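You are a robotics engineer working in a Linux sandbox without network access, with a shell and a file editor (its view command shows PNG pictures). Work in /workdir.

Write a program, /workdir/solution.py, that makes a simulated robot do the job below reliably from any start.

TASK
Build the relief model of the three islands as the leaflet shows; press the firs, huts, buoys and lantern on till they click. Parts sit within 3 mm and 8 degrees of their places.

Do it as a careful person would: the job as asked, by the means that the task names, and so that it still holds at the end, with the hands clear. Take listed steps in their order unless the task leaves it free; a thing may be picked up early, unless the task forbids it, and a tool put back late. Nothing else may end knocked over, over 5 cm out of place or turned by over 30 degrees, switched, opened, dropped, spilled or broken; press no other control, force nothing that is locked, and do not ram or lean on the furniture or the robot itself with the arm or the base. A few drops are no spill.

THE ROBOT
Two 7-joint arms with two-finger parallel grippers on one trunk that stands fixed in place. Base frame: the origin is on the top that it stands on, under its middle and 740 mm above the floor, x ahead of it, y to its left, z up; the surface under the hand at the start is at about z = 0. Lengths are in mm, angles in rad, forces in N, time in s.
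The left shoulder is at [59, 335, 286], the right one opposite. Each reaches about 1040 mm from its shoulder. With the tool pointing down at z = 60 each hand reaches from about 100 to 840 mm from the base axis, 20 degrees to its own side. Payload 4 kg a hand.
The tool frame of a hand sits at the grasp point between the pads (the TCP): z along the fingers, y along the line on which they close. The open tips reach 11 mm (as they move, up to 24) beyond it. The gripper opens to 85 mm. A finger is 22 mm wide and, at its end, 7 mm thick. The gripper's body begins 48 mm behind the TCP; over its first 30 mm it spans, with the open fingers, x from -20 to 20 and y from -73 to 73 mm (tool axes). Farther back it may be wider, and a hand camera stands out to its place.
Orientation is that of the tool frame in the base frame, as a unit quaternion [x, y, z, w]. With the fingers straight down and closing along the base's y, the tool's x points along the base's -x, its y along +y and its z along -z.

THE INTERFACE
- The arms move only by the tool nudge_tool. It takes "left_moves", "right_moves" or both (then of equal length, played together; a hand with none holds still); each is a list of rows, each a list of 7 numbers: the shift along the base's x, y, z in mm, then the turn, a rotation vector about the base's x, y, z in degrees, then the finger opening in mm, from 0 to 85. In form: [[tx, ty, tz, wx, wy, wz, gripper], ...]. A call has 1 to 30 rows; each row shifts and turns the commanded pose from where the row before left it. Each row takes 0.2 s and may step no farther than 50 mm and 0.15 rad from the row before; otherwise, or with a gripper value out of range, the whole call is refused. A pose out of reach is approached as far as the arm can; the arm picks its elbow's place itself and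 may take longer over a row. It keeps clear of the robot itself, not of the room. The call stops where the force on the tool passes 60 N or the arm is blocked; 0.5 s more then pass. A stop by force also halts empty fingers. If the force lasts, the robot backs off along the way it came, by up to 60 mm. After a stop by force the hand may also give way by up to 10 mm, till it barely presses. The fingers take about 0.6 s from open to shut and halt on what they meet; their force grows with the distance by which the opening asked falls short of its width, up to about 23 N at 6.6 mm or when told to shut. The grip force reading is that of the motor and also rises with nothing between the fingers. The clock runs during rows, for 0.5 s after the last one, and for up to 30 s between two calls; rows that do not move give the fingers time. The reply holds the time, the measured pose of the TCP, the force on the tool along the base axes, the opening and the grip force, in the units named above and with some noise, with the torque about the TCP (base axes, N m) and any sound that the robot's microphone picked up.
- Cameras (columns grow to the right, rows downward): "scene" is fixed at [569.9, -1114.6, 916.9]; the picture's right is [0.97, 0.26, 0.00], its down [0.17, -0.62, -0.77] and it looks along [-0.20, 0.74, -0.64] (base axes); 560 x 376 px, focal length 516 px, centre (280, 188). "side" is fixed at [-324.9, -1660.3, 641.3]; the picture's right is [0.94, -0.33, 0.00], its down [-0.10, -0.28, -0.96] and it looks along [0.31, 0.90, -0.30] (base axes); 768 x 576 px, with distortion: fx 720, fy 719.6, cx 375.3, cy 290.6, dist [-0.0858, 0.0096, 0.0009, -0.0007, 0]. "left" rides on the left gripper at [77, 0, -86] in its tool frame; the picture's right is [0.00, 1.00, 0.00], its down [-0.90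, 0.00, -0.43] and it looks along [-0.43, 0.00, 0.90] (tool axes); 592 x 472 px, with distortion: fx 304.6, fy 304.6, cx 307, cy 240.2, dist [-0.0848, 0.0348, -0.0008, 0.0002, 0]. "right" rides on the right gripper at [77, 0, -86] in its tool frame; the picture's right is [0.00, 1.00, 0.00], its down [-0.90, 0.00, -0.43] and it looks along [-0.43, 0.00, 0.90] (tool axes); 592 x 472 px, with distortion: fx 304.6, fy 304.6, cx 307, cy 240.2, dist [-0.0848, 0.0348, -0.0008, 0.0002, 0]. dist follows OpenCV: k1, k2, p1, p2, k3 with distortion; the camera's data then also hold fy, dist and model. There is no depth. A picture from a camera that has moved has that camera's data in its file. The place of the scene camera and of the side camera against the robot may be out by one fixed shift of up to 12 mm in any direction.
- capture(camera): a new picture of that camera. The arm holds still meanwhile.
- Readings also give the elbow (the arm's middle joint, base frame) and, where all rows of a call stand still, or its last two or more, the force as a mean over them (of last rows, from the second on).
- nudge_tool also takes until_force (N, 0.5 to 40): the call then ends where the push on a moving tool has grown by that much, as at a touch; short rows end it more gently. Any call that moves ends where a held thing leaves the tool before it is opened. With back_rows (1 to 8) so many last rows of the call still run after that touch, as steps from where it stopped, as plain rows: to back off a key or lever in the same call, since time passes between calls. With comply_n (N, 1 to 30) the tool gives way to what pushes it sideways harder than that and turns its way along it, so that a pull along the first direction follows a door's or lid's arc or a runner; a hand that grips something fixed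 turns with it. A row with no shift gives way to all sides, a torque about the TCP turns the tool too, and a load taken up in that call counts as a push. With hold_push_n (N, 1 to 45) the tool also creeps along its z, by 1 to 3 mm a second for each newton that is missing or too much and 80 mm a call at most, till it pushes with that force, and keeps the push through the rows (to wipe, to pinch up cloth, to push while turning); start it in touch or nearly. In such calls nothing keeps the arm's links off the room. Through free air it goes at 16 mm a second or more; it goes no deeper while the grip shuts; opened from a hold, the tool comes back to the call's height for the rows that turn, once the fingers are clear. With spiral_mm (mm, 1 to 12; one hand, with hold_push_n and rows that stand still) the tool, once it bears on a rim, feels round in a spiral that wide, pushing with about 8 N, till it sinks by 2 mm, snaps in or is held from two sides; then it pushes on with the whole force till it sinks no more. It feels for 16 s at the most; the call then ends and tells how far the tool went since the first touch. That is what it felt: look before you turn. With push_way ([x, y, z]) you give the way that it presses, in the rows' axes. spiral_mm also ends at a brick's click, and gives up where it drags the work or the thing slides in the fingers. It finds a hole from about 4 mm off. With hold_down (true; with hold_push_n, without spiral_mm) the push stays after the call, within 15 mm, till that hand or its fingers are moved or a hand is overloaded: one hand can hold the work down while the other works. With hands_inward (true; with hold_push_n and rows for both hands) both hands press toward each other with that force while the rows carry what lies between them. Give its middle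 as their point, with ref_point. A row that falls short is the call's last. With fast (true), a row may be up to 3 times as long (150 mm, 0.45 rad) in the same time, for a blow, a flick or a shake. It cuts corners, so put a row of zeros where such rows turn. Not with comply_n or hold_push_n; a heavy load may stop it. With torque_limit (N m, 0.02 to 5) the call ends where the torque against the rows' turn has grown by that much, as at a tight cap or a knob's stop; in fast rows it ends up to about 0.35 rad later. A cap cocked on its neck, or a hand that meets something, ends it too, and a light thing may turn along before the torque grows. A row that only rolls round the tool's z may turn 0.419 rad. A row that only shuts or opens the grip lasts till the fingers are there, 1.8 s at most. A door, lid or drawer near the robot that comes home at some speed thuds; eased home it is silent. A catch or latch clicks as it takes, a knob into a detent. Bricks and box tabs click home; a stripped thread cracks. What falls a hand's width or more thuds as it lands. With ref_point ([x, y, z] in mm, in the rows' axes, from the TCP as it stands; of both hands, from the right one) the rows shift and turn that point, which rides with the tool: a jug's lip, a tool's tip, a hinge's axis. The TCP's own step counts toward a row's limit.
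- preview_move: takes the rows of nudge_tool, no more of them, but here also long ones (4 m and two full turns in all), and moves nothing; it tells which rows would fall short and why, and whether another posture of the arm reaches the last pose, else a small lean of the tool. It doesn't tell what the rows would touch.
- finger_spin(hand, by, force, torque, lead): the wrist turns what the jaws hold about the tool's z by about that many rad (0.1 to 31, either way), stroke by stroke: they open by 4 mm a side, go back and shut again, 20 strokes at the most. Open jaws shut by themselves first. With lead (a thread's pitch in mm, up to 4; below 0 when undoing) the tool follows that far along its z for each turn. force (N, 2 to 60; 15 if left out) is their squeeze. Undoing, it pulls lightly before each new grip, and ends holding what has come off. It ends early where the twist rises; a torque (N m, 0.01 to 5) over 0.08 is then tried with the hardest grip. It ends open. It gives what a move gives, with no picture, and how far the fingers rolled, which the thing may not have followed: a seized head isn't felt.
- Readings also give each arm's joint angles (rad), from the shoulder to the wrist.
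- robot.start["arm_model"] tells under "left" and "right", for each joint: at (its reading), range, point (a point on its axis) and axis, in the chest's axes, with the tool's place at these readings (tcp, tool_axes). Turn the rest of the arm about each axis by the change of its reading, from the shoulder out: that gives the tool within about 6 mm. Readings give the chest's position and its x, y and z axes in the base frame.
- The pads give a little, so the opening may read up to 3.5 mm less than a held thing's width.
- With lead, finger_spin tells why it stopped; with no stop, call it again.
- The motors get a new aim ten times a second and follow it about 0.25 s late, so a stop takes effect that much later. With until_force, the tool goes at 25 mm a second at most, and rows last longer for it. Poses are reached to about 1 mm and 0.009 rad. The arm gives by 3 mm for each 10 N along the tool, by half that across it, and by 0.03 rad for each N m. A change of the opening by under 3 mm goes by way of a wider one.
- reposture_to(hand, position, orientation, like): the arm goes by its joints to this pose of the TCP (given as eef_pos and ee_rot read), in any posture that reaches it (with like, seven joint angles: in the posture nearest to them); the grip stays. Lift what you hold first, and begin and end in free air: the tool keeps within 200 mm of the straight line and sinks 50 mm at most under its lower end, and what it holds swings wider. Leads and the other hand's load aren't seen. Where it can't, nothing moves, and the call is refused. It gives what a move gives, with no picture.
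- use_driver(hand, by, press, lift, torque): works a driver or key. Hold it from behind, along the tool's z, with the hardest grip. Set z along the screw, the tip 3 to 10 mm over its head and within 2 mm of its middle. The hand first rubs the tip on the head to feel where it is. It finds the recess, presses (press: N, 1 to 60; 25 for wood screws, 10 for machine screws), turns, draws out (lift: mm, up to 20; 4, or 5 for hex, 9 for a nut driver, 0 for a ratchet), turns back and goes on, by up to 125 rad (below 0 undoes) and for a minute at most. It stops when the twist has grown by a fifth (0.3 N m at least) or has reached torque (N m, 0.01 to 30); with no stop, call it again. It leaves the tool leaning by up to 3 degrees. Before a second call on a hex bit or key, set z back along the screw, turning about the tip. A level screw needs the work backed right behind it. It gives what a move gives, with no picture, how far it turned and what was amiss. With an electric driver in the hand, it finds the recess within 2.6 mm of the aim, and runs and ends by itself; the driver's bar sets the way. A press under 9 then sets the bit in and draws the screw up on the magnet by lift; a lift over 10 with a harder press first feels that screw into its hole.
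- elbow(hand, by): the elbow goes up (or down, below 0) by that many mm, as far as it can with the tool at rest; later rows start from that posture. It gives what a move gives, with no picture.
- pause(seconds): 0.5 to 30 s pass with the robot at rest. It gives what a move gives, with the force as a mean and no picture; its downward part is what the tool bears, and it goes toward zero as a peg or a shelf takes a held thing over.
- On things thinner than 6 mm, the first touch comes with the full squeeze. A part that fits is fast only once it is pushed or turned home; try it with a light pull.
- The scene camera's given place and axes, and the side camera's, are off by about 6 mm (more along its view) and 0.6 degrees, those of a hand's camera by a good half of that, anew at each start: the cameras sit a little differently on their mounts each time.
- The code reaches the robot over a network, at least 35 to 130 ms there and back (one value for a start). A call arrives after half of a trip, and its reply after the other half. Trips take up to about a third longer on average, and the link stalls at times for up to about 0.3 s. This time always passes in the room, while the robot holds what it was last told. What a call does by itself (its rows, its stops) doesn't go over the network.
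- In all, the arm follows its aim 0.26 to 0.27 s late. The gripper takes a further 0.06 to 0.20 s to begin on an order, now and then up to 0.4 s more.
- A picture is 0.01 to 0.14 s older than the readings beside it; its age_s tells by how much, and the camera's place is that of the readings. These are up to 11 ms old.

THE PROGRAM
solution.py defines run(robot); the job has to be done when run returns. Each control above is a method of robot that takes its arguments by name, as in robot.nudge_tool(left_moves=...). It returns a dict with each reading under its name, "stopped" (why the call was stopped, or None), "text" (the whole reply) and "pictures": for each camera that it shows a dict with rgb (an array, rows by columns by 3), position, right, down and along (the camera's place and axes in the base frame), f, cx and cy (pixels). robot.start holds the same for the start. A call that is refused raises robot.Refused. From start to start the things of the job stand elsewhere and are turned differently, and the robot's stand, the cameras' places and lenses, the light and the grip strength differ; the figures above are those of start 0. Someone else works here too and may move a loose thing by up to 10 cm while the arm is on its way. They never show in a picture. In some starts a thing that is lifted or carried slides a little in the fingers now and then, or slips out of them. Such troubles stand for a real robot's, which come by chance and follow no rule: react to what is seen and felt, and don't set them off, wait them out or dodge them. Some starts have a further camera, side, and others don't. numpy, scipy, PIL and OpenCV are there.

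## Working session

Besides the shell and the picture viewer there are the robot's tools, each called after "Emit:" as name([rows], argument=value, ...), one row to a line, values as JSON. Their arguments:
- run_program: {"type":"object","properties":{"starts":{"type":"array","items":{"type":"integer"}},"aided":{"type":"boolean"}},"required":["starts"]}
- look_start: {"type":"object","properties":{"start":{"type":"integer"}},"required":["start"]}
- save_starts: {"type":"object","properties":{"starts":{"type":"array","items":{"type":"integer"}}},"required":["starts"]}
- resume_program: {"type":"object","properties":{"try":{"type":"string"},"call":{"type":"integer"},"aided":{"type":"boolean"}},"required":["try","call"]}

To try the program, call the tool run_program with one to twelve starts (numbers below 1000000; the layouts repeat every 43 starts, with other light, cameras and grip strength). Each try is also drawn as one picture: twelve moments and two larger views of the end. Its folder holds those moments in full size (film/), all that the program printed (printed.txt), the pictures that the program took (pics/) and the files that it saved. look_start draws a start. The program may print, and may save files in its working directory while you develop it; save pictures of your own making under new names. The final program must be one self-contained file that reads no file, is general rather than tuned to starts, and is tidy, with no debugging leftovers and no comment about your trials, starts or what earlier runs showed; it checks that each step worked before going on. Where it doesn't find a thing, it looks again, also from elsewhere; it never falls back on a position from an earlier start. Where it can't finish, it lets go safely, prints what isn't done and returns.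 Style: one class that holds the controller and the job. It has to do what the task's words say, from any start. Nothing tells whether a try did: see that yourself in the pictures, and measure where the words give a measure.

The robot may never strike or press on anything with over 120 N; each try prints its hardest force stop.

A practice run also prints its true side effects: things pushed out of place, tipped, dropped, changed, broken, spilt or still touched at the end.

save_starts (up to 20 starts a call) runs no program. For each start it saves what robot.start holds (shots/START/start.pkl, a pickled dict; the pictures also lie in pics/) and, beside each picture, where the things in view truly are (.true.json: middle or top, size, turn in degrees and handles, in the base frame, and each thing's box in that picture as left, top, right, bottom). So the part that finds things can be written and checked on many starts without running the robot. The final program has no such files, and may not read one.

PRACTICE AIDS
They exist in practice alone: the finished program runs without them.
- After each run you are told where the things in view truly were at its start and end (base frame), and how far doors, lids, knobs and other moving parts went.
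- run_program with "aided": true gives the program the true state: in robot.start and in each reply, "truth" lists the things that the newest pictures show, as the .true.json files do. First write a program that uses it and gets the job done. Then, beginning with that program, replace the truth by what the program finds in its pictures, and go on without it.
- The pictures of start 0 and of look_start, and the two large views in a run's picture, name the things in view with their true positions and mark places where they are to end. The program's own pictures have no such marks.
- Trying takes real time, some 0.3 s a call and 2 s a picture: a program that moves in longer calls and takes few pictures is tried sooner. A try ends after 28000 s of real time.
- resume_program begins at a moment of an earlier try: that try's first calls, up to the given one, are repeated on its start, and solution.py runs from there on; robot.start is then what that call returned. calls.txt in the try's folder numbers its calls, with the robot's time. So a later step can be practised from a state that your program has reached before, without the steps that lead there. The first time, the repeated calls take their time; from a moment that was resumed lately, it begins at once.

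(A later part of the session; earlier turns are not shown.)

Emit:
run_program(starts=[16,17,18,19,20,21,22,23,24,26,37,40])

```text
start 16: the program ran to its end; ended at 1278 s after 517 calls; force stops 0; side effects: none; picture: runs/020_start16/film.png
truly, at the start (base frame, mm): blue sea board middle [335.0, 11.0, 52.0], turned -90.0 degrees; long sand layer middle [179.0, -253.0, 6.0], turned -109.0 degrees; long meadow layer middle [488.0, 40.0, 6.0], turned -83.0 degrees; long forest layer middle [340.0, 200.0, 6.0], turned 178.0 degrees; long hilltop layer middle [404.0, 323.0, 6.0], turned -79.0 degrees; round sand layer middle [265.0, 335.0, 6.0], turned -38.0 degrees; round meadow layer middle [160.0, -10.0, 6.0], turned 19.0 degrees; round rock layer middle [390.0, -236.0, 6.0], turned -151.0 degrees; oval sand layer middle [476.0, 200.0, 6.0], turned -92.0 degrees; oval meadow layer middle [323.0, -332.0, 6.0], turned 125.0 degrees; lighthouse tower middle [412.0, -332.0, 22.0], turned 7.0 degrees; orange model boat middle [124.0, 121.0, 10.0], turned -177.0 degrees; purple model boat middle [198.0, 149.0, 10.0], turned -19.0 degrees; model fir middle [179.0, -104.0, 19.0], turned -74.0 degrees; model fir middle [543.0, 263.0, 19.0], turned 153.0 degrees; model fir middle [497.0, -165.0, 19.0], turned -94.0 degrees
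truly, at the end (base frame, mm): blue sea board middle [335.0, 11.0, 52.0], turned -90.0 degrees; long sand layer middle [382.0, 49.0, 24.0], turned -80.0 degrees; long meadow layer middle [382.0, 48.0, 35.0], turned -80.0 degrees; long forest layer middle [379.0, 66.0, 46.0], turned -80.0 degrees; long hilltop layer middle [379.0, 67.0, 57.0], turned -80.0 degrees; round sand layer middle [324.0, -77.0, 24.0], turned -27.0 degrees; round meadow layer middle [103.0, 56.0, 6.0], turned 10.0 degrees; round rock layer middle [390.0, -236.0, 6.0], turned -151.0 degrees; oval sand layer middle [285.0, 79.0, 24.0], turned -98.0 degrees; oval meadow layer middle [286.0, 78.0, 35.0], turned -98.0 degrees; lighthouse tower middle [412.0, -332.0, 22.0], turned 7.0 degrees; orange model boat middle [270.0, -18.0, 28.0], turned -78.0 degrees; purple model boat middle [406.0, -86.0, 28.0], turned 83.0 degrees; model fir middle [376.0, 84.0, 82.0], turned 100.0 degrees; model fir middle [391.0, 3.0, 59.0], turned 166.0 degrees; model fir middle [382.0, 49.0, 82.0], turned -88.0 degrees
14 setbacks; Not done: round meadow, round rock, tower, lantern. real 1693 cpu 225

start 17: the program ran to its end; ended at 1331 s after 527 calls; force stops 0; side effects: none; picture: runs/020_start17/film.png
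truly, at the start (base frame, mm): blue sea board middle [332.0, -220.0, 52.0], turned -90.0 degrees; long sand layer middle [187.0, -494.0, 6.0], turned -9.0 degrees; long meadow layer middle [482.0, -224.0, 6.0], turned -88.0 degrees; long forest layer middle [360.0, -10.0, 6.0], turned 76.0 degrees; long hilltop layer middle [234.0, 89.0, 6.0], turned -46.0 degrees; round sand layer middle [131.0, -5.0, 6.0], turned -171.0 degrees; round meadow layer middle [329.0, -439.0, 6.0], turned -92.0 degrees; round rock layer middle [456.0, -489.0, 6.0], turned -168.0 degrees; oval sand layer middle [473.0, -40.0, 6.0], turned -87.0 degrees; oval meadow layer middle [471.0, -376.0, 6.0], turned -102.0 degrees; lighthouse tower middle [261.0, -416.0, 22.0], turned 65.0 degrees; orange model boat middle [352.0, 137.0, 10.0], turned 175.0 degrees; purple model boat middle [87.0, 99.0, 10.0], turned -150.0 degrees; model fir middle [176.0, -610.0, 19.0], turned 30.0 degrees; model fir middle [191.0, 211.0, 19.0], turned 94.0 degrees; model fir middle [407.0, -595.0, 19.0], turned 174.0 degrees
truly, at the end (base frame, mm): blue sea board middle [332.0, -220.0, 52.0], turned -90.0 degrees; long sand layer middle [379.0, -182.0, 24.0], turned -80.0 degrees; long meadow layer middle [379.0, -183.0, 35.0], turned -81.0 degrees; long forest layer middle [376.0, -166.0, 46.0], turned -80.0 degrees; long hilltop layer middle [375.0, -165.0, 57.0], turned -80.0 degrees; round sand layer middle [319.0, -308.0, 24.0], turned -28.0 degrees; round meadow layer middle [321.0, -308.0, 35.0], turned -28.0 degrees; round rock layer middle [321.0, -309.0, 46.0], turned -28.0 degrees; oval sand layer middle [282.0, -152.0, 24.0], turned -98.0 degrees; oval meadow layer middle [282.0, -153.0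, 35.0], turned -98.0 degrees; lighthouse tower middle [329.0, -313.0, 73.0], turned -156.0 degrees; orange model boat middle [266.0, -249.0, 28.0], turned -78.0 degrees; purple model boat middle [402.0, -318.0, 28.0], turned 82.0 degrees; model fir middle [379.0, -183.0, 82.0], turned 159.0 degrees; model fir middle [373.0, -147.0, 82.0], turned 51.0 degrees; model fir middle [387.0, -228.0, 59.0], turned -98.0 degrees
5 setbacks; The model is built. real 1915 cpu 223

start 18: the program ran to its end; ended at 957 s after 410 calls; force stops 0; side effects: none; picture: runs/020_start18/film.png
truly, at the start (base frame, mm): blue sea board middle [332.0, -620.0, 52.0], turned -90.0 degrees; long sand layer middle [108.0, -847.0, 6.0], turned -45.0 degrees; long meadow layer middle [476.0, -628.0, 6.0], turned -84.0 degrees; long forest layer middle [502.0, -299.0, 6.0], turned 64.0 degrees; long hilltop layer middle [390.0, -409.0, 6.0], turned 29.0 degrees; round sand layer middle [115.0, -441.0, 6.0], turned 165.0 degrees; round meadow layer middle [159.0, -597.0, 6.0], turned 33.0 degrees; round rock layer middle [440.0, -1001.0, 6.0], turned -47.0 degrees; oval sand layer middle [478.0, -455.0, 6.0], turned -93.0 degrees; oval meadow layer middle [402.0, -830.0, 6.0], turned -119.0 degrees; lighthouse tower middle [149.0, -699.0, 22.0], turned -16.0 degrees; orange model boat middle [188.0, -301.0, 10.0], turned -27.0 degrees; purple model boat middle [255.0, -369.0, 10.0], turned 117.0 degrees; model fir middle [260.0, -896.0, 19.0], turned 98.0 degrees; model fir middle [353.0, -272.0, 19.0], turned 15.0 degrees; model fir middle [374.0, -947.0, 19.0], turned 132.0 degrees
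truly, at the end (base frame, mm): blue sea board middle [331.0, -620.0, 52.0], turned -90.0 degrees; long sand layer middle [378.0, -582.0, 24.0], turned -80.0 degrees; long meadow layer middle [378.0, -583.0, 35.0], turned -80.0 degrees; long forest layer middle [376.0, -566.0, 46.0], turned -80.0 degrees; long hilltop layer middle [375.0, -565.0, 57.0], turned -81.0 degrees; round sand layer middle [318.0, -708.0, 24.0], turned -28.0 degrees; round meadow layer middle [320.0, -708.0, 35.0], turned -28.0 degrees; round rock layer middle [320.0, -709.0, 46.0], turned -28.0 degrees; oval sand layer middle [281.0, -552.0, 24.0], turned -98.0 degrees; oval meadow layer middle [281.0, -553.0, 35.0], turned -98.0 degrees; lighthouse tower middle [328.0, -713.0, 73.0], turned 161.0 degrees; orange model boat middle [265.0, -649.0, 28.0], turned -78.0 degrees; purple model boat middle [401.0, -718.0, 28.0], turned 82.0 degrees; model fir middle [386.0, -628.0, 59.0], turned 139.0 degrees; model fir middle [372.0, -547.0, 82.0], turned 99.0 degrees; model fir middle [378.0, -583.0, 82.0], turned -176.0 degrees
1 setbacks; The model is built. real 1513 cpu 145

start 19: the program ran to its end; ended at 2897 s after 661 calls; force stops 0; side effects: none; picture: runs/020_start19/film.png
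truly, at the start (base frame, mm): blue sea board middle [258.0, -513.0, 52.0], turned -165.0 degrees; long sand layer middle [138.0, -845.0, 6.0], turned -173.0 degrees; long meadow layer middle [466.0, -571.0, 6.0], turned -98.0 degrees; long forest layer middle [322.0, -260.0, 6.0], turned -64.0 degrees; long hilltop layer middle [191.0, -277.0, 6.0], turned -165.0 degrees; round sand layer middle [66.0, -157.0, 6.0], turned -43.0 degrees; round meadow layer middle [228.0, -985.0, 6.0], turned 151.0 degrees; round rock layer middle [464.0, -755.0, 6.0], turned -54.0 degrees; oval sand layer middle [472.0, -370.0, 6.0], turned -101.0 degrees; oval meadow layer middle [477.0, -893.0, 6.0], turned 137.0 degrees; lighthouse tower middle [113.0, -747.0, 22.0], turned -42.0 degrees; orange model boat middle [629.0, -234.0, 10.0], turned 5.0 degrees; purple model boat middle [458.0, -125.0, 10.0], turned -71.0 degrees; model fir middle [206.0, -696.0, 19.0], turned 108.0 degrees; model fir middle [214.0, -348.0, 19.0], turned 177.0 degrees; model fir middle [376.0, -815.0, 19.0], turned -115.0 degrees
truly, at the end (base frame, mm): blue sea board middle [259.0, -514.0, 52.0], turned -164.0 degrees; long sand layer middle [308.0, -549.0, 24.0], turned -154.0 degrees; long meadow layer middle [307.0, -550.0, 35.0], turned -154.0 degrees; long forest layer middle [323.0, -543.0, 46.0], turned -154.0 degrees; long hilltop layer middle [324.0, -542.0, 57.0], turned -155.0 degrees; round sand layer middle [171.0, -527.0, 24.0], turned -102.0 degrees; round meadow layer middle [367.0, -685.0, 6.0], turned -93.0 degrees; round rock layer middle [464.0, -755.0, 6.0], turned -54.0 degrees; oval sand layer middle [310.0, -448.0, 24.0], turned -172.0 degrees; oval meadow layer middle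 [310.0, -449.0, 35.0], turned -172.0 degrees; lighthouse tower middle [113.0, -747.0, 22.0], turned -42.0 degrees; orange model boat middle [213.0, -459.0, 28.0], turned -152.0 degrees; purple model boat middle [184.0, -609.0, 28.0], turned 8.0 degrees; model fir middle [266.0, -570.0, 59.0], turned -173.0 degrees; model fir middle [307.0, -550.0, 82.0], turned -23.0 degrees; model fir middle [339.0, -534.0, 82.0], turned -168.0 degrees
29 setbacks; Not done: round meadow, round rock, tower, lantern, yellow buoy. real 9198 cpu 6883

start 20: the program ran to its end; ended at 1109 s after 456 calls; force stops 0; side effects: none; picture: runs/020_start20/film.png
truly, at the start (base frame, mm): blue sea board middle [343.0, -212.0, 52.0], turned -90.0 degrees; long sand layer middle [126.0, -466.0, 6.0], turned 14.0 degrees; long meadow layer middle [189.0, -152.0, 6.0], turned -91.0 degrees; long forest layer middle [308.0, 20.0, 6.0], turned -111.0 degrees; long hilltop layer middle [159.0, 102.0, 6.0], turned -176.0 degrees; round sand layer middle [155.0, 15.0, 6.0], turned -177.0 degrees; round meadow layer middle [415.0, -592.0, 6.0], turned 15.0 degrees; round rock layer middle [271.0, -493.0, 6.0], turned -125.0 degrees; oval sand layer middle [482.0, -59.0, 6.0], turned -91.0 degrees; oval meadow layer middle [485.0, -344.0, 6.0], turned -92.0 degrees; lighthouse tower middle [564.0, -532.0, 22.0], turned -91.0 degrees; orange model boat middle [411.0, 178.0, 10.0], turned -148.0 degrees; purple model boat middle [571.0, 43.0, 10.0], turned -69.0 degrees; model fir middle [203.0, -587.0, 19.0], turned 58.0 degrees; model fir middle [237.0, 89.0, 19.0], turned 176.0 degrees; model fir middle [521.0, -518.0, 19.0], turned 58.0 degrees
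truly, at the end (base frame, mm): blue sea board middle [342.0, -212.0, 52.0], turned -90.0 degrees; long sand layer middle [389.0, -174.0, 24.0], turned -80.0 degrees; long meadow layer middle [389.0, -175.0, 35.0], turned -80.0 degrees; long forest layer middle [386.0, -157.0, 46.0], turned -80.0 degrees; long hilltop layer middle [385.0, -157.0, 57.0], turned -80.0 degrees; round sand layer middle [331.0, -300.0, 24.0], turned -28.0 degrees; round meadow layer middle [332.0, -300.0, 35.0], turned -27.0 degrees; round rock layer middle [332.0, -301.0, 46.0], turned -27.0 degrees; oval sand layer middle [292.0, -144.0, 24.0], turned -98.0 degrees; oval meadow layer middle [292.0, -145.0, 35.0], turned -98.0 degrees; lighthouse tower middle [341.0, -305.0, 73.0], turned -111.0 degrees; orange model boat middle [276.0, -242.0, 28.0], turned -78.0 degrees; purple model boat middle [413.0, -309.0, 28.0], turned 82.0 degrees; model fir middle [382.0, -139.0, 82.0], turned -101.0 degrees; model fir middle [389.0, -175.0, 82.0], turned -175.0 degrees; model fir middle [397.0, -220.0, 59.0], turned 89.0 degrees
1 setbacks; The model is built. real 1682 cpu 173

start 21: the program ran to its end; ended at 981 s after 428 calls; force stops 0; side effects: none; picture: runs/020_start21/film.png
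truly, at the start (base frame, mm): blue sea board middle [328.0, -318.0, 52.0], turned -89.0 degrees; long sand layer middle [53.0, -511.0, 6.0], turned 59.0 degrees; long meadow layer middle [469.0, -305.0, 6.0], turned -87.0 degrees; long forest layer middle [213.0, -118.0, 6.0], turned -166.0 degrees; long hilltop layer middle [328.0, -92.0, 6.0], turned -118.0 degrees; round sand layer middle [161.0, -275.0, 6.0], turned 96.0 degrees; round meadow layer middle [423.0, -654.0, 6.0], turned 83.0 degrees; round rock layer middle [126.0, -740.0, 6.0], turned 174.0 degrees; oval sand layer middle [484.0, -160.0, 6.0], turned -91.0 degrees; oval meadow layer middle [245.0, -622.0, 6.0], turned 103.0 degrees; lighthouse tower middle [494.0, -522.0, 22.0], turned 59.0 degrees; orange model boat middle [387.0, 29.0, 10.0], turned 63.0 degrees; purple model boat middle [404.0, -55.0, 10.0], turned 129.0 degrees; model fir middle [299.0, -516.0, 19.0], turned -55.0 degrees; model fir middle [114.0, -132.0, 19.0], turned -95.0 degrees; model fir middle [170.0, -462.0, 19.0], turned 117.0 degrees
truly, at the end (base frame, mm): blue sea board middle [328.0, -318.0, 52.0], turned -88.0 degrees; long sand layer middle [374.0, -279.0, 24.0], turned -78.0 degrees; long meadow layer middle [374.0, -280.0, 35.0], turned -79.0 degrees; long forest layer middle [371.0, -263.0, 46.0], turned -78.0 degrees; long hilltop layer middle [370.0, -261.0, 57.0], turned -78.0 degrees; round sand layer middle [319.0, -406.0, 24.0], turned -27.0 degrees; round meadow layer middle [320.0, -407.0, 35.0], turned -26.0 degrees; round rock layer middle [321.0, -407.0, 46.0], turned -26.0 degrees; oval sand layer middle [276.0, -252.0, 24.0], turned -97.0 degrees; oval meadow layer middle [277.0, -252.0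, 35.0], turned -96.0 degrees; lighthouse tower middle [329.0, -411.0, 73.0], turned 70.0 degrees; orange model boat middle [264.0, -349.0, 28.0], turned -76.0 degrees; purple model boat middle [401.0, -414.0, 28.0], turned 84.0 degrees; model fir middle [384.0, -325.0, 59.0], turned -23.0 degrees; model fir middle [367.0, -244.0, 82.0], turned 171.0 degrees; model fir middle [374.0, -280.0, 82.0], turned -12.0 degrees
0 setbacks; The model is built. real 1607 cpu 144

start 22: the program ran to its end; ended at 914 s after 392 calls; force stops 0; side effects: none; picture: runs/020_start22/film.png
truly, at the start (base frame, mm): blue sea board middle [343.0, 97.0, 52.0], turned -91.0 degrees; long sand layer middle [161.0, -172.0, 6.0], turned -172.0 degrees; long meadow layer middle [494.0, 79.0, 6.0], turned -80.0 degrees; long forest layer middle [400.0, 438.0, 6.0], turned -113.0 degrees; long hilltop layer middle [223.0, 283.0, 6.0], turned -14.0 degrees; round sand layer middle [61.0, 480.0, 6.0], turned 1.0 degrees; round meadow layer middle [243.0, -281.0, 6.0], turned 173.0 degrees; round rock layer middle [493.0, -33.0, 6.0], turned -176.0 degrees; oval sand layer middle [492.0, 295.0, 6.0], turned -82.0 degrees; oval meadow layer middle [454.0, -303.0, 6.0], turned 8.0 degrees; lighthouse tower middle [355.0, -112.0, 22.0], turned -135.0 degrees; orange model boat middle [550.0, 418.0, 10.0], turned 126.0 degrees; purple model boat middle [212.0, 423.0, 10.0], turned 43.0 degrees; model fir middle [117.0, 12.0, 19.0], turned -175.0 degrees; model fir middle [151.0, 93.0, 19.0], turned -117.0 degrees; model fir middle [189.0, 45.0, 19.0], turned -107.0 degrees
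truly, at the end (base frame, mm): blue sea board middle [343.0, 97.0, 52.0], turned -91.0 degrees; long sand layer middle [391.0, 134.0, 24.0], turned -81.0 degrees; long meadow layer middle [391.0, 133.0, 35.0], turned -81.0 degrees; long forest layer middle [388.0, 150.0, 46.0], turned -81.0 degrees; long hilltop layer middle [388.0, 151.0, 57.0], turned -81.0 degrees; round sand layer middle [329.0, 10.0, 24.0], turned -29.0 degrees; round meadow layer middle [329.0, 9.0, 35.0], turned -29.0 degrees; round rock layer middle [331.0, 9.0, 46.0], turned -29.0 degrees; oval sand layer middle [294.0, 166.0, 24.0], turned -99.0 degrees; oval meadow layer middle [294.0, 165.0, 35.0], turned -100.0 degrees; lighthouse tower middle [338.0, 4.0, 73.0], turned 8.0 degrees; orange model boat middle [276.0, 70.0, 28.0], turned -79.0 degrees; purple model boat middle [411.0, -2.0, 28.0], turned 81.0 degrees; model fir middle [385.0, 169.0, 82.0], turned 68.0 degrees; model fir middle [391.0, 133.0, 82.0], turned -63.0 degrees; model fir middle [397.0, 88.0, 59.0], turned -45.0 degrees
0 setbacks; The model is built. real 1454 cpu 139

start 23: the program ran to its end; ended at 3993 s after 1176 calls; force stops 1, the hardest at 67 N; side effects: province was pushed out of place; province was pushed out of place; province was pushed out of place; province chart was pushed out of place; province was pushed out of place; province was pushed out of place; picture: runs/020_start23/film.png
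truly, at the start (base frame, mm): blue sea board middle [332.0, -420.0, 52.0], turned -90.0 degrees; long sand layer middle [136.0, -676.0, 6.0], turned -176.0 degrees; long meadow layer middle [489.0, -407.0, 6.0], turned -90.0 degrees; long forest layer middle [305.0, -193.0, 6.0], turned -15.0 degrees; long hilltop layer middle [415.0, -149.0, 6.0], turned 159.0 degrees; round sand layer middle [176.0, -263.0, 6.0], turned -69.0 degrees; round meadow layer middle [230.0, -781.0, 6.0], turned -150.0 degrees; round rock layer middle [178.0, -465.0, 6.0], turned -105.0 degrees; oval sand layer middle [484.0, -260.0, 6.0], turned -91.0 degrees; oval meadow layer middle [582.0, -740.0, 6.0], turned 86.0 degrees; lighthouse tower middle [519.0, -702.0, 22.0], turned -111.0 degrees; orange model boat middle [546.0, -160.0, 10.0], turned 90.0 degrees; purple model boat middle [275.0, -48.0, 10.0], turned -25.0 degrees; model fir middle [368.0, -643.0, 19.0], turned 94.0 degrees; model fir middle [159.0, -23.0, 19.0], turned 4.0 degrees; model fir middle [327.0, -644.0, 19.0], turned 49.0 degrees
truly, at the end (base frame, mm): blue sea board middle [89.0, -553.0, 52.0], turned -106.0 degrees; long sand layer middle [145.0, -529.0, 24.0], turned -96.0 degrees; long meadow layer middle [145.0, -530.0, 35.0], turned -96.0 degrees; long forest layer middle [271.0, -289.0, 6.0], turned 7.0 degrees; long hilltop layer middle [232.0, -229.0, 6.0], turned 141.0 degrees; round sand layer middle [54.0, -635.0, 24.0], turned -43.0 degrees; round meadow layer middle [55.0, -636.0, 35.0], turned -43.0 degrees; round rock layer middle [56.0, -636.0, 46.0], turned -44.0 degrees; oval sand layer middle [59.0, -475.0, 24.0], turned -114.0 degrees; oval meadow layer middle [466.0, -1050.0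, 9.0], turned -157.0 degrees; lighthouse tower middle [62.0, -642.0, 73.0], turned -91.0 degrees; orange model boat middle [18.0, -564.0, 28.0], turned -94.0 degrees; purple model boat middle [131.0, -666.0, 28.0], turned 66.0 degrees; model fir middle [301.0, -1089.0, 19.0], turned 125.0 degrees; model fir middle [216.0, -295.0, 8.0], turned -35.0 degrees; model fir middle [188.0, -961.0, 19.0], turned -36.0 degrees
30 setbacks; Not done: oval meadow, long forest, long hilltop, lantern, fir, fir, fir, hut, hut. real 4281 cpu 1093

start 24: the program ran to its end; ended at 1153 s after 495 calls; force stops 0; side effects: none; picture: runs/020_start24/film.png
truly, at the start (base frame, mm): blue sea board middle [271.0, -170.0, 52.0], turned -86.0 degrees; long sand layer middle [93.0, -453.0, 6.0], turned -173.0 degrees; long meadow layer middle [446.0, -112.0, 6.0], turned -75.0 degrees; long forest layer middle [425.0, 292.0, 6.0], turned 47.0 degrees; long hilltop layer middle [374.0, 94.0, 6.0], turned -119.0 degrees; round sand layer middle [262.0, 191.0, 6.0], turned 91.0 degrees; round meadow layer middle [292.0, -425.0, 6.0], turned 76.0 degrees; round rock layer middle [465.0, -237.0, 6.0], turned 12.0 degrees; oval sand layer middle [459.0, 108.0, 6.0], turned -96.0 degrees; oval meadow layer middle [501.0, -492.0, 6.0], turned 125.0 degrees; lighthouse tower middle [103.0, -76.0, 22.0], turned 67.0 degrees; orange model boat middle [85.0, 211.0, 10.0], turned 125.0 degrees; purple model boat middle [156.0, 103.0, 10.0], turned 61.0 degrees; model fir middle [375.0, -583.0, 19.0], turned -24.0 degrees; model fir middle [364.0, 13.0, 19.0], turned -28.0 degrees; model fir middle [319.0, -535.0, 19.0], turned 129.0 degrees
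truly, at the end (base frame, mm): blue sea board middle [270.0, -169.0, 52.0], turned -85.0 degrees; long sand layer middle [314.0, -127.0, 24.0], turned -75.0 degrees; long meadow layer middle [314.0, -129.0, 35.0], turned -75.0 degrees; long forest layer middle [309.0, -112.0, 46.0], turned -75.0 degrees; long hilltop layer middle [309.0, -111.0, 57.0], turned -75.0 degrees; round sand layer middle [265.0, -258.0, 24.0], turned -23.0 degrees; round meadow layer middle [266.0, -259.0, 35.0], turned -24.0 degrees; round rock layer middle [267.0, -259.0, 46.0], turned -23.0 degrees; oval sand layer middle [215.0, -106.0, 24.0], turned -93.0 degrees; oval meadow layer middle [215.0, -106.0, 35.0], turned -93.0 degrees; lighthouse tower middle [275.0, -262.0, 73.0], turned 178.0 degrees; orange model boat middle [207.0, -203.0, 28.0], turned -73.0 degrees; purple model boat middle [348.0, -261.0, 28.0], turned 87.0 degrees; model fir middle [305.0, -94.0, 82.0], turned 159.0 degrees; model fir middle [314.0, -129.0, 82.0], turned 9.0 degrees; model fir middle [326.0, -173.0, 59.0], turned -131.0 degrees
2 setbacks; The model is built. real 1768 cpu 184

start 26: the program ran to its end; ended at 1277 s after 535 calls; force stops 0; side effects: none; picture: runs/020_start26/film.png
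truly, at the start (base frame, mm): blue sea board middle [308.0, -323.0, 52.0], turned -90.0 degrees; long sand layer middle [147.0, -718.0, 6.0], turned 147.0 degrees; long meadow layer middle [480.0, -320.0, 6.0], turned -77.0 degrees; long forest layer middle [87.0, -186.0, 6.0], turned 104.0 degrees; long hilltop layer middle [381.0, -131.0, 6.0], turned 30.0 degrees; round sand layer middle [235.0, -81.0, 6.0], turned -94.0 degrees; round meadow layer middle [339.0, -550.0, 6.0], turned -117.0 degrees; round rock layer middle [207.0, -510.0, 6.0], turned -152.0 degrees; oval sand layer middle [485.0, -166.0, 6.0], turned -77.0 degrees; oval meadow layer middle [498.0, -463.0, 6.0], turned -79.0 degrees; lighthouse tower middle [441.0, -475.0, 22.0], turned 173.0 degrees; orange model boat middle [239.0, 15.0, 10.0], turned -34.0 degrees; purple model boat middle [363.0, 37.0, 10.0], turned -144.0 degrees; model fir middle [136.0, -493.0, 19.0], turned -136.0 degrees; model fir middle [73.0, 44.0, 19.0], turned -33.0 degrees; model fir middle [113.0, -393.0, 19.0], turned 46.0 degrees
truly, at the end (base frame, mm): blue sea board middle [309.0, -323.0, 52.0], turned -89.0 degrees; long sand layer middle [356.0, -285.0, 24.0], turned -80.0 degrees; long meadow layer middle [356.0, -286.0, 35.0], turned -80.0 degrees; long forest layer middle [353.0, -269.0, 46.0], turned -79.0 degrees; long hilltop layer middle [353.0, -268.0, 57.0], turned -78.0 degrees; round sand layer middle [298.0, -411.0, 24.0], turned -27.0 degrees; round meadow layer middle [299.0, -412.0, 35.0], turned -28.0 degrees; round rock layer middle [300.0, -413.0, 46.0], turned -28.0 degrees; oval sand layer middle [258.0, -256.0, 24.0], turned -98.0 degrees; oval meadow layer middle [259.0,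 -257.0, 35.0], turned -98.0 degrees; lighthouse tower middle [308.0, -416.0, 73.0], turned -32.0 degrees; orange model boat middle [244.0, -353.0, 28.0], turned -77.0 degrees; purple model boat middle [380.0, -420.0, 28.0], turned 83.0 degrees; model fir middle [364.0, -331.0, 59.0], turned 24.0 degrees; model fir middle [349.0, -250.0, 82.0], turned 178.0 degrees; model fir middle [356.0, -286.0, 82.0], turned -2.0 degrees
7 setbacks; The model is built. real 1829 cpu 215

start 37: the program ran to its end; ended at 1256 s after 507 calls; force stops 0; side effects: none; picture: runs/020_start37/film.png
truly, at the start (base frame, mm): blue sea board middle [282.0, -270.0, 52.0], turned -90.0 degrees; long sand layer middle [194.0, -519.0, 6.0], turned -89.0 degrees; long meadow layer middle [434.0, -263.0, 6.0], turned -84.0 degrees; long forest layer middle [181.0, -49.0, 6.0], turned 99.0 degrees; long hilltop layer middle [165.0, 124.0, 6.0], turned -115.0 degrees; round sand layer middle [35.0, -177.0, 6.0], turned -120.0 degrees; round meadow layer middle [447.0, -598.0, 6.0], turned -34.0 degrees; round rock layer middle [-17.0, -432.0, 6.0], turned -155.0 degrees; oval sand layer middle [431.0, -104.0, 6.0], turned -92.0 degrees; oval meadow layer middle [377.0, -474.0, 6.0], turned -80.0 degrees; lighthouse tower middle [257.0, -479.0, 22.0], turned 143.0 degrees; orange model boat middle [254.0, 45.0, 10.0], turned -134.0 degrees; purple model boat middle [353.0, -42.0, 10.0], turned 35.0 degrees; model fir middle [350.0, -619.0, 19.0], turned -123.0 degrees; model fir middle [545.0, -20.0, 19.0], turned 160.0 degrees; model fir middle [76.0, -652.0, 19.0], turned 63.0 degrees
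truly, at the end (base frame, mm): blue sea board middle [282.0, -270.0, 52.0], turned -90.0 degrees; long sand layer middle [328.0, -232.0, 24.0], turned -80.0 degrees; long meadow layer middle [329.0, -233.0, 35.0], turned -80.0 degrees; long forest layer middle [326.0, -215.0, 46.0], turned -80.0 degrees; long hilltop layer middle [326.0, -215.0, 57.0], turned -80.0 degrees; round sand layer middle [270.0, -358.0, 24.0], turned -28.0 degrees; round meadow layer middle [271.0, -358.0, 35.0], turned -28.0 degrees; round rock layer middle [272.0, -359.0, 46.0], turned -27.0 degrees; oval sand layer middle [232.0, -202.0, 24.0], turned -98.0 degrees; oval meadow layer middle [232.0, -203.0, 35.0], turned -98.0 degrees; lighthouse tower middle [280.0, -363.0, 73.0], turned 159.0 degrees; orange model boat middle [216.0, -299.0, 28.0], turned -78.0 degrees; purple model boat middle [352.0, -368.0, 28.0], turned 82.0 degrees; model fir middle [337.0, -278.0, 59.0], turned -42.0 degrees; model fir middle [329.0, -233.0, 82.0], turned 170.0 degrees; model fir middle [322.0, -197.0, 82.0], turned -72.0 degrees
3 setbacks; The model is built. real 1893 cpu 220

start 40: the program ran to its end; ended at 1393 s after 529 calls; force stops 0; side effects: none; picture: runs/020_start40/film.png
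truly, at the start (base frame, mm): blue sea board middle [341.0, -223.0, 52.0], turned -92.0 degrees; long sand layer middle [276.0, -488.0, 6.0], turned 59.0 degrees; long meadow layer middle [495.0, -208.0, 6.0], turned -93.0 degrees; long forest layer middle [146.0, -115.0, 6.0], turned -39.0 degrees; long hilltop layer middle [65.0, 106.0, 6.0], turned 53.0 degrees; round sand layer middle [488.0, 132.0, 6.0], turned 133.0 degrees; round meadow layer middle [557.0, -484.0, 6.0], turned -15.0 degrees; round rock layer middle [434.0, -472.0, 6.0], turned 169.0 degrees; oval sand layer middle [484.0, -60.0, 6.0], turned -91.0 degrees; oval meadow layer middle [500.0, -344.0, 6.0], turned -97.0 degrees; lighthouse tower middle [46.0, -461.0, 22.0], turned 3.0 degrees; orange model boat middle [309.0, 38.0, 10.0], turned 102.0 degrees; purple model boat middle [360.0, -49.0, 10.0], turned 174.0 degrees; model fir middle [151.0, -485.0, 19.0], turned -20.0 degrees; model fir middle [407.0, 0.0, 19.0], turned 151.0 degrees; model fir middle [317.0, -633.0, 19.0], turned 111.0 degrees
truly, at the end (base frame, mm): blue sea board middle [340.0, -223.0, 52.0], turned -92.0 degrees; long sand layer middle [389.0, -187.0, 24.0], turned -82.0 degrees; long meadow layer middle [389.0, -188.0, 35.0], turned -83.0 degrees; long forest layer middle [387.0, -171.0, 46.0], turned -82.0 degrees; long hilltop layer middle [387.0, -170.0, 57.0], turned -83.0 degrees; round sand layer middle [325.0, -310.0, 24.0], turned -30.0 degrees; round meadow layer middle [326.0, -311.0, 35.0], turned -30.0 degrees; round rock layer middle [327.0, -311.0, 46.0], turned -30.0 degrees; oval sand layer middle [293.0, -153.0, 24.0], turned -100.0 degrees; oval meadow layer middle [293.0, -154.0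, 35.0], turned -100.0 degrees; lighthouse tower middle [334.0, -316.0, 73.0], turned -114.0 degrees; orange model boat middle [274.0, -250.0, 28.0], turned -80.0 degrees; purple model boat middle [407.0, -324.0, 28.0], turned 80.0 degrees; model fir middle [395.0, -234.0, 59.0], turned 137.0 degrees; model fir middle [389.0, -188.0, 82.0], turned -168.0 degrees; model fir middle [384.0, -152.0, 82.0], turned 60.0 degrees
2 setbacks; The model is built. real 1969 cpu 246
```

```bash
cd /workdir; grep "Setback" runs/020_start*/trace.txt | cut -c10-150 | sed 's/.trace.txt:Setback//'
```

```text
start16: the round meadow left the fingers. 305.5 118
start16: the round meadow left the fingers. 340.0 131
start16: the round meadow left the fingers. 367.9 143
start16: the round meadow left the fingers. 396.6 155
start16: the round meadow left the fingers. 444.4 170
start16: the round meadow left the fingers. 476.7 183
start16: the round meadow left the fingers. 503.7 195
start16: the round meadow left the fingers. 536.3 208
start16: the round meadow left the fingers. 572.6 221
start16: the round meadow left the fingers. 611.0 236
start16: the round meadow left the fingers. 640.9 250
start16: the round meadow left the fingers. 674.2 264
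start16: the round meadow left the fingers. 708.4 279
start16: the round meadow left the fingers. 748.7 294
start17: the round meadow left the fingers. 373.1 140
start17: the round meadow left the fingers. 398.6 152
start17: the round meadow left the fingers. 424.2 164
start17: the fir left the fingers. 739.1 297
start17: the yellow buoy left the fingers. 991.4 406
start18: the fingers met something beside the long sand. 74.2 30
start19: the left camera could not be calibrated. 137.0 57
start19: the left camera could not be calibrated. 197.8 70
start19: the round meadow left the fingers. 415.6 154
start19: the round meadow left the fingers. 440.0 166
start19: the round meadow left the fingers. 464.5 178
start19: the fingers did not close on the round meadow. 485.5 189
start19: the round meadow left the fingers. 526.4 203
start19: the round meadow left the fingers. 550.2 215
start19: the round meadow left the fingers. 573.8 227
start19: the round meadow left the fingers. 597.1 239
start19: the round meadow left the fingers. 620.0 251
start19: the round meadow left the fingers. 661.8 265
start19: the round meadow left the fingers. 732.3 308
start19: the round meadow left the fingers. 849.0 346
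start19: the round meadow left the fingers. 873.9 358
start19: the hand did not get over the yellow buoy. 1272.0 499
start19: the hand did not get over the yellow buoy. 1405.6 507
start19: the hand did not get over the yellow buoy. 1538.7 515
start19: the left camera could not be calibrated. 1538.7 515
start19: the hand did not get over the yellow buoy. 1722.0 528
start19: the hand did not get over the yellow buoy. 1854.4 536
start19: the hand did not get over the yellow buoy. 2011.3 544
start19: the left camera could not be calibrated. 2011.3 544
start19: the hand did not get over the yellow buoy. 2144.8 552
start19: the hand did not get over the yellow buoy. 2289.8 565
start19: the left camera could not be calibrated. 2289.8 565
start19: the hand did not get over the yellow buoy. 2446.7 573
start19: the hand did not get over the yellow buoy. 2579.8 581
start19: the hand did not get over the yellow buoy. 2704.5 589
start20: the fingers did not close on the long meadow. 271.1 101
start23: the round sand left the fingers. 252.2 89
start23: the oval meadow sits badly in the fingers. 438.1 152
start23: the oval meadow is not where it was seen. 478.8 166
start23: the oval meadow was not found. 660.5 237
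start23: the fingers met something beside the oval meadow. 724.4 253
start23: the oval meadow was not found. 978.0 336
start23: the round meadow left the fingers. 1000.0 343
start23: no hand can take the round rock. 1053.3 365
start23: the fingers met something beside the long forest. 1184.2 403
start23: the long forest is not where it was seen. 1213.2 415
start23: the long forest was not found. 1428.7 488
start23: the long forest was not found. 1684.0 569
start23: the lantern is not where it was seen. 1922.5 631
start23: the lantern is not where it was seen. 1979.1 643
start23: the lantern is not where it was seen. 2036.9 655
start23: the lantern is not where it was seen. 2094.4 667
start23: the lantern is not where it was seen. 2167.6 683
start23: the lantern is not where it was seen. 2224.3 695
start23: the lantern is not where it was seen. 2281.7 707
start23: the lantern is not where it was seen. 2342.6 719
start23: the lantern is not where it was seen. 2400.1 731
start23: the lantern is not where it was seen. 2477.9 747
start23: the lantern is not where it was seen. 2537.3 759
start23: the lantern is not where it was seen. 2598.0 771
start23: the lantern is not where it was seen. 2655.9 783
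start23: the lantern is not where it was seen. 2714.3 795
start23: the yellow buoy left the fingers. 2996.1 860
start23: the orange boat is not where it was seen. 3278.5 955
start23: the orange boat was not found. 3783.9 1098
start23: the orange boat cannot be put on with this grip. 3897.6 1128
start24: the fingers did not close on the oval meadow. 263.9 103
start24: the round meadow left the fingers. 335.6 135
start26: the round meadow left the fingers. 413.3 154
start26: the round meadow left the fingers. 439.5 166
start26: the round meadow left the fingers. 463.6 178
start26: the round meadow left the fingers. 488.3 190
start26: the round meadow left the fingers. 521.0 204
start26: the round meadow left the fingers. 547.1 216
start26: the round meadow left the fingers. 572.2 228
start37: the round meadow left the fingers. 374.4 136
start37: the round meadow left the fingers. 398.7 148
start37: the round meadow left the fingers. 423.4 160
start40: the fir left the fingers. 796.0 313
start40: the fir left the fingers. 873.7 334
```

View /workdir/runs/020_start23/film.png

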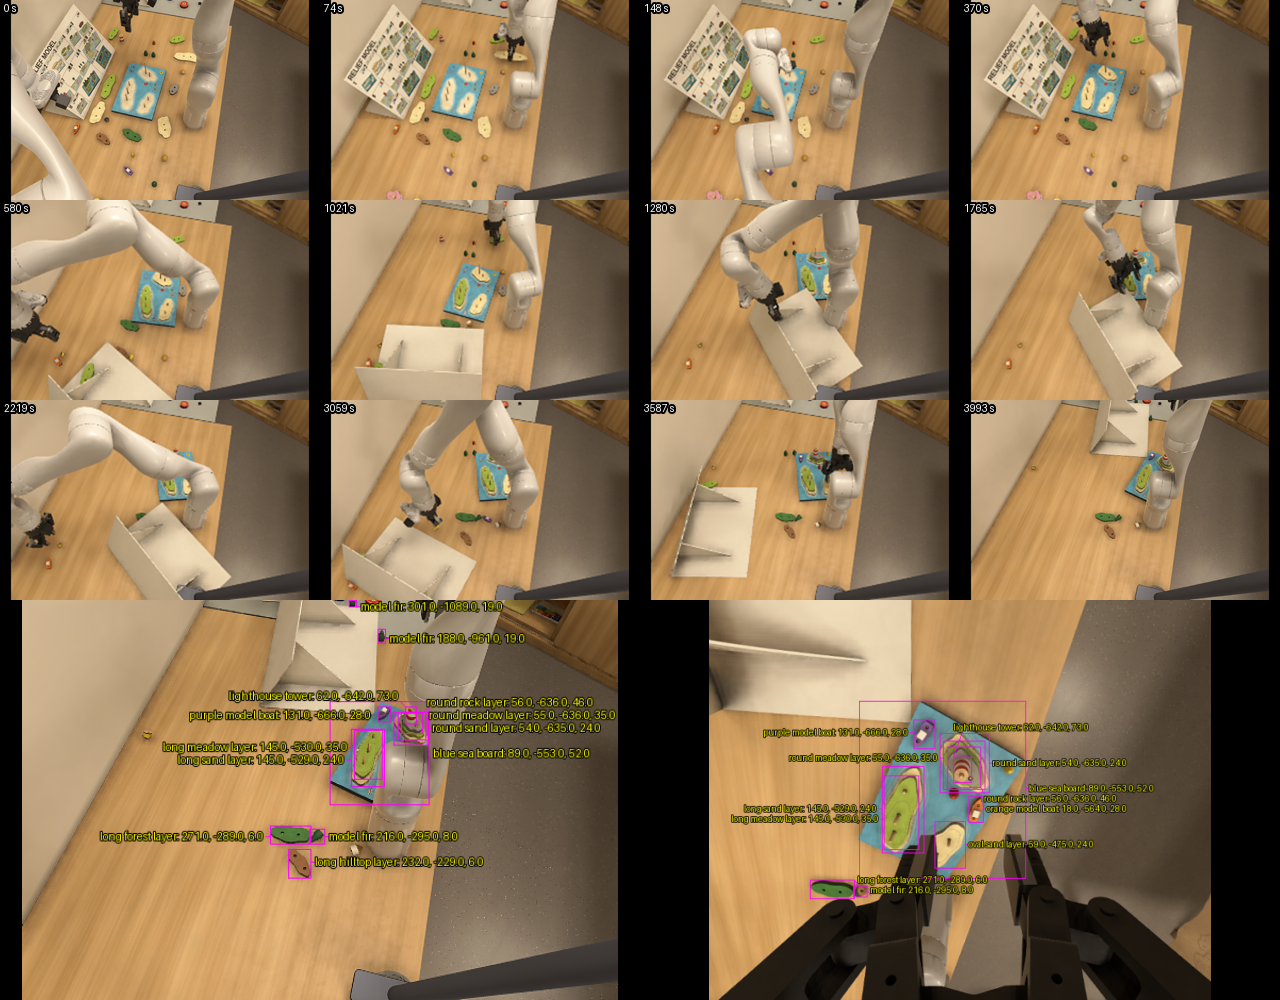

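```bash
cd /workdir; ls; ls dev src runs | head -120; wc -l src/*.py; cat build.sh
```

```text
build.sh
dev
pics
runs
shots
solution.py
src
start0
view
dev:
__pycache__
a.txt
b.txt
ba1.py
bias.py
boardcams.pkl
boardcams2.pkl
boats.pkl
c1.py
calls.py
cam.py
cases
cl.py
col1.pkl
col1.py
col2.py
col3.py
crops.py
cs.py
devrun.py
dump1.py
ed.py
g1.py
gr2.py
gr3.py
inhand_a.pkl
inhand_b.pkl
j1.py
k1.py
k2.py
lean.pkl
lib0.py
lib1.py
loc1.py
loc2.py
m1.py
m2.py
m3.py
m4.py
mkstate.py
mount0.pkl
old014
ortho.npy
outl.pkl
pegs.npy
pics.py
prof.py
rec.py
refit.py
rp.py
seat1.py
sol.py
sol013.py
sol019.py
src013
st3.pkl
starts.json
str1.py
t.py
t1.py
t2.py
t_ik.py
turned.pkl
vt.py
way1.py
way2.py
way3.py
xp.py

runs:
004_start0
005_start0
006_start0
007_start0
008_start0
009_start0
009_start1
010_start0
011_start0
012_start0
013_start0
013_start1
013_start2
013_start3
014_start0
014_start1
014_start2
014_start3
014_start4
014_start5
014_start6
014_start7
015_start2
016_start2
017_start2
018_start2
019_start10
019_start11
019_start12
019_start13
019_start14
019_start15
019_start8
019_start9
020_start16
020_start17
020_start18
020_start19
020_start20
020_start21
020_start22
020_start23
020_start24
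020_start26
020_start37
020_start40

src:
a_head.py
    87 src/a_head.py
   230 src/b_kit.py
   239 src/c_vision.py
   238 src/d_find.py
   191 src/e_arm.py
   187 src/f_plan.py
   990 src/g_builder.py
  2162 total
#!/bin/bash
cd /workdir/src
python3 - <<'P'
import glob
s=''.join(open(f).read() for f in sorted(glob.glob('?_*.py')))
s=s.replace('#OUTLINES\n',open('outlines.txt').read())
open('/workdir/dev/sol.py','w').write(s)
P
```

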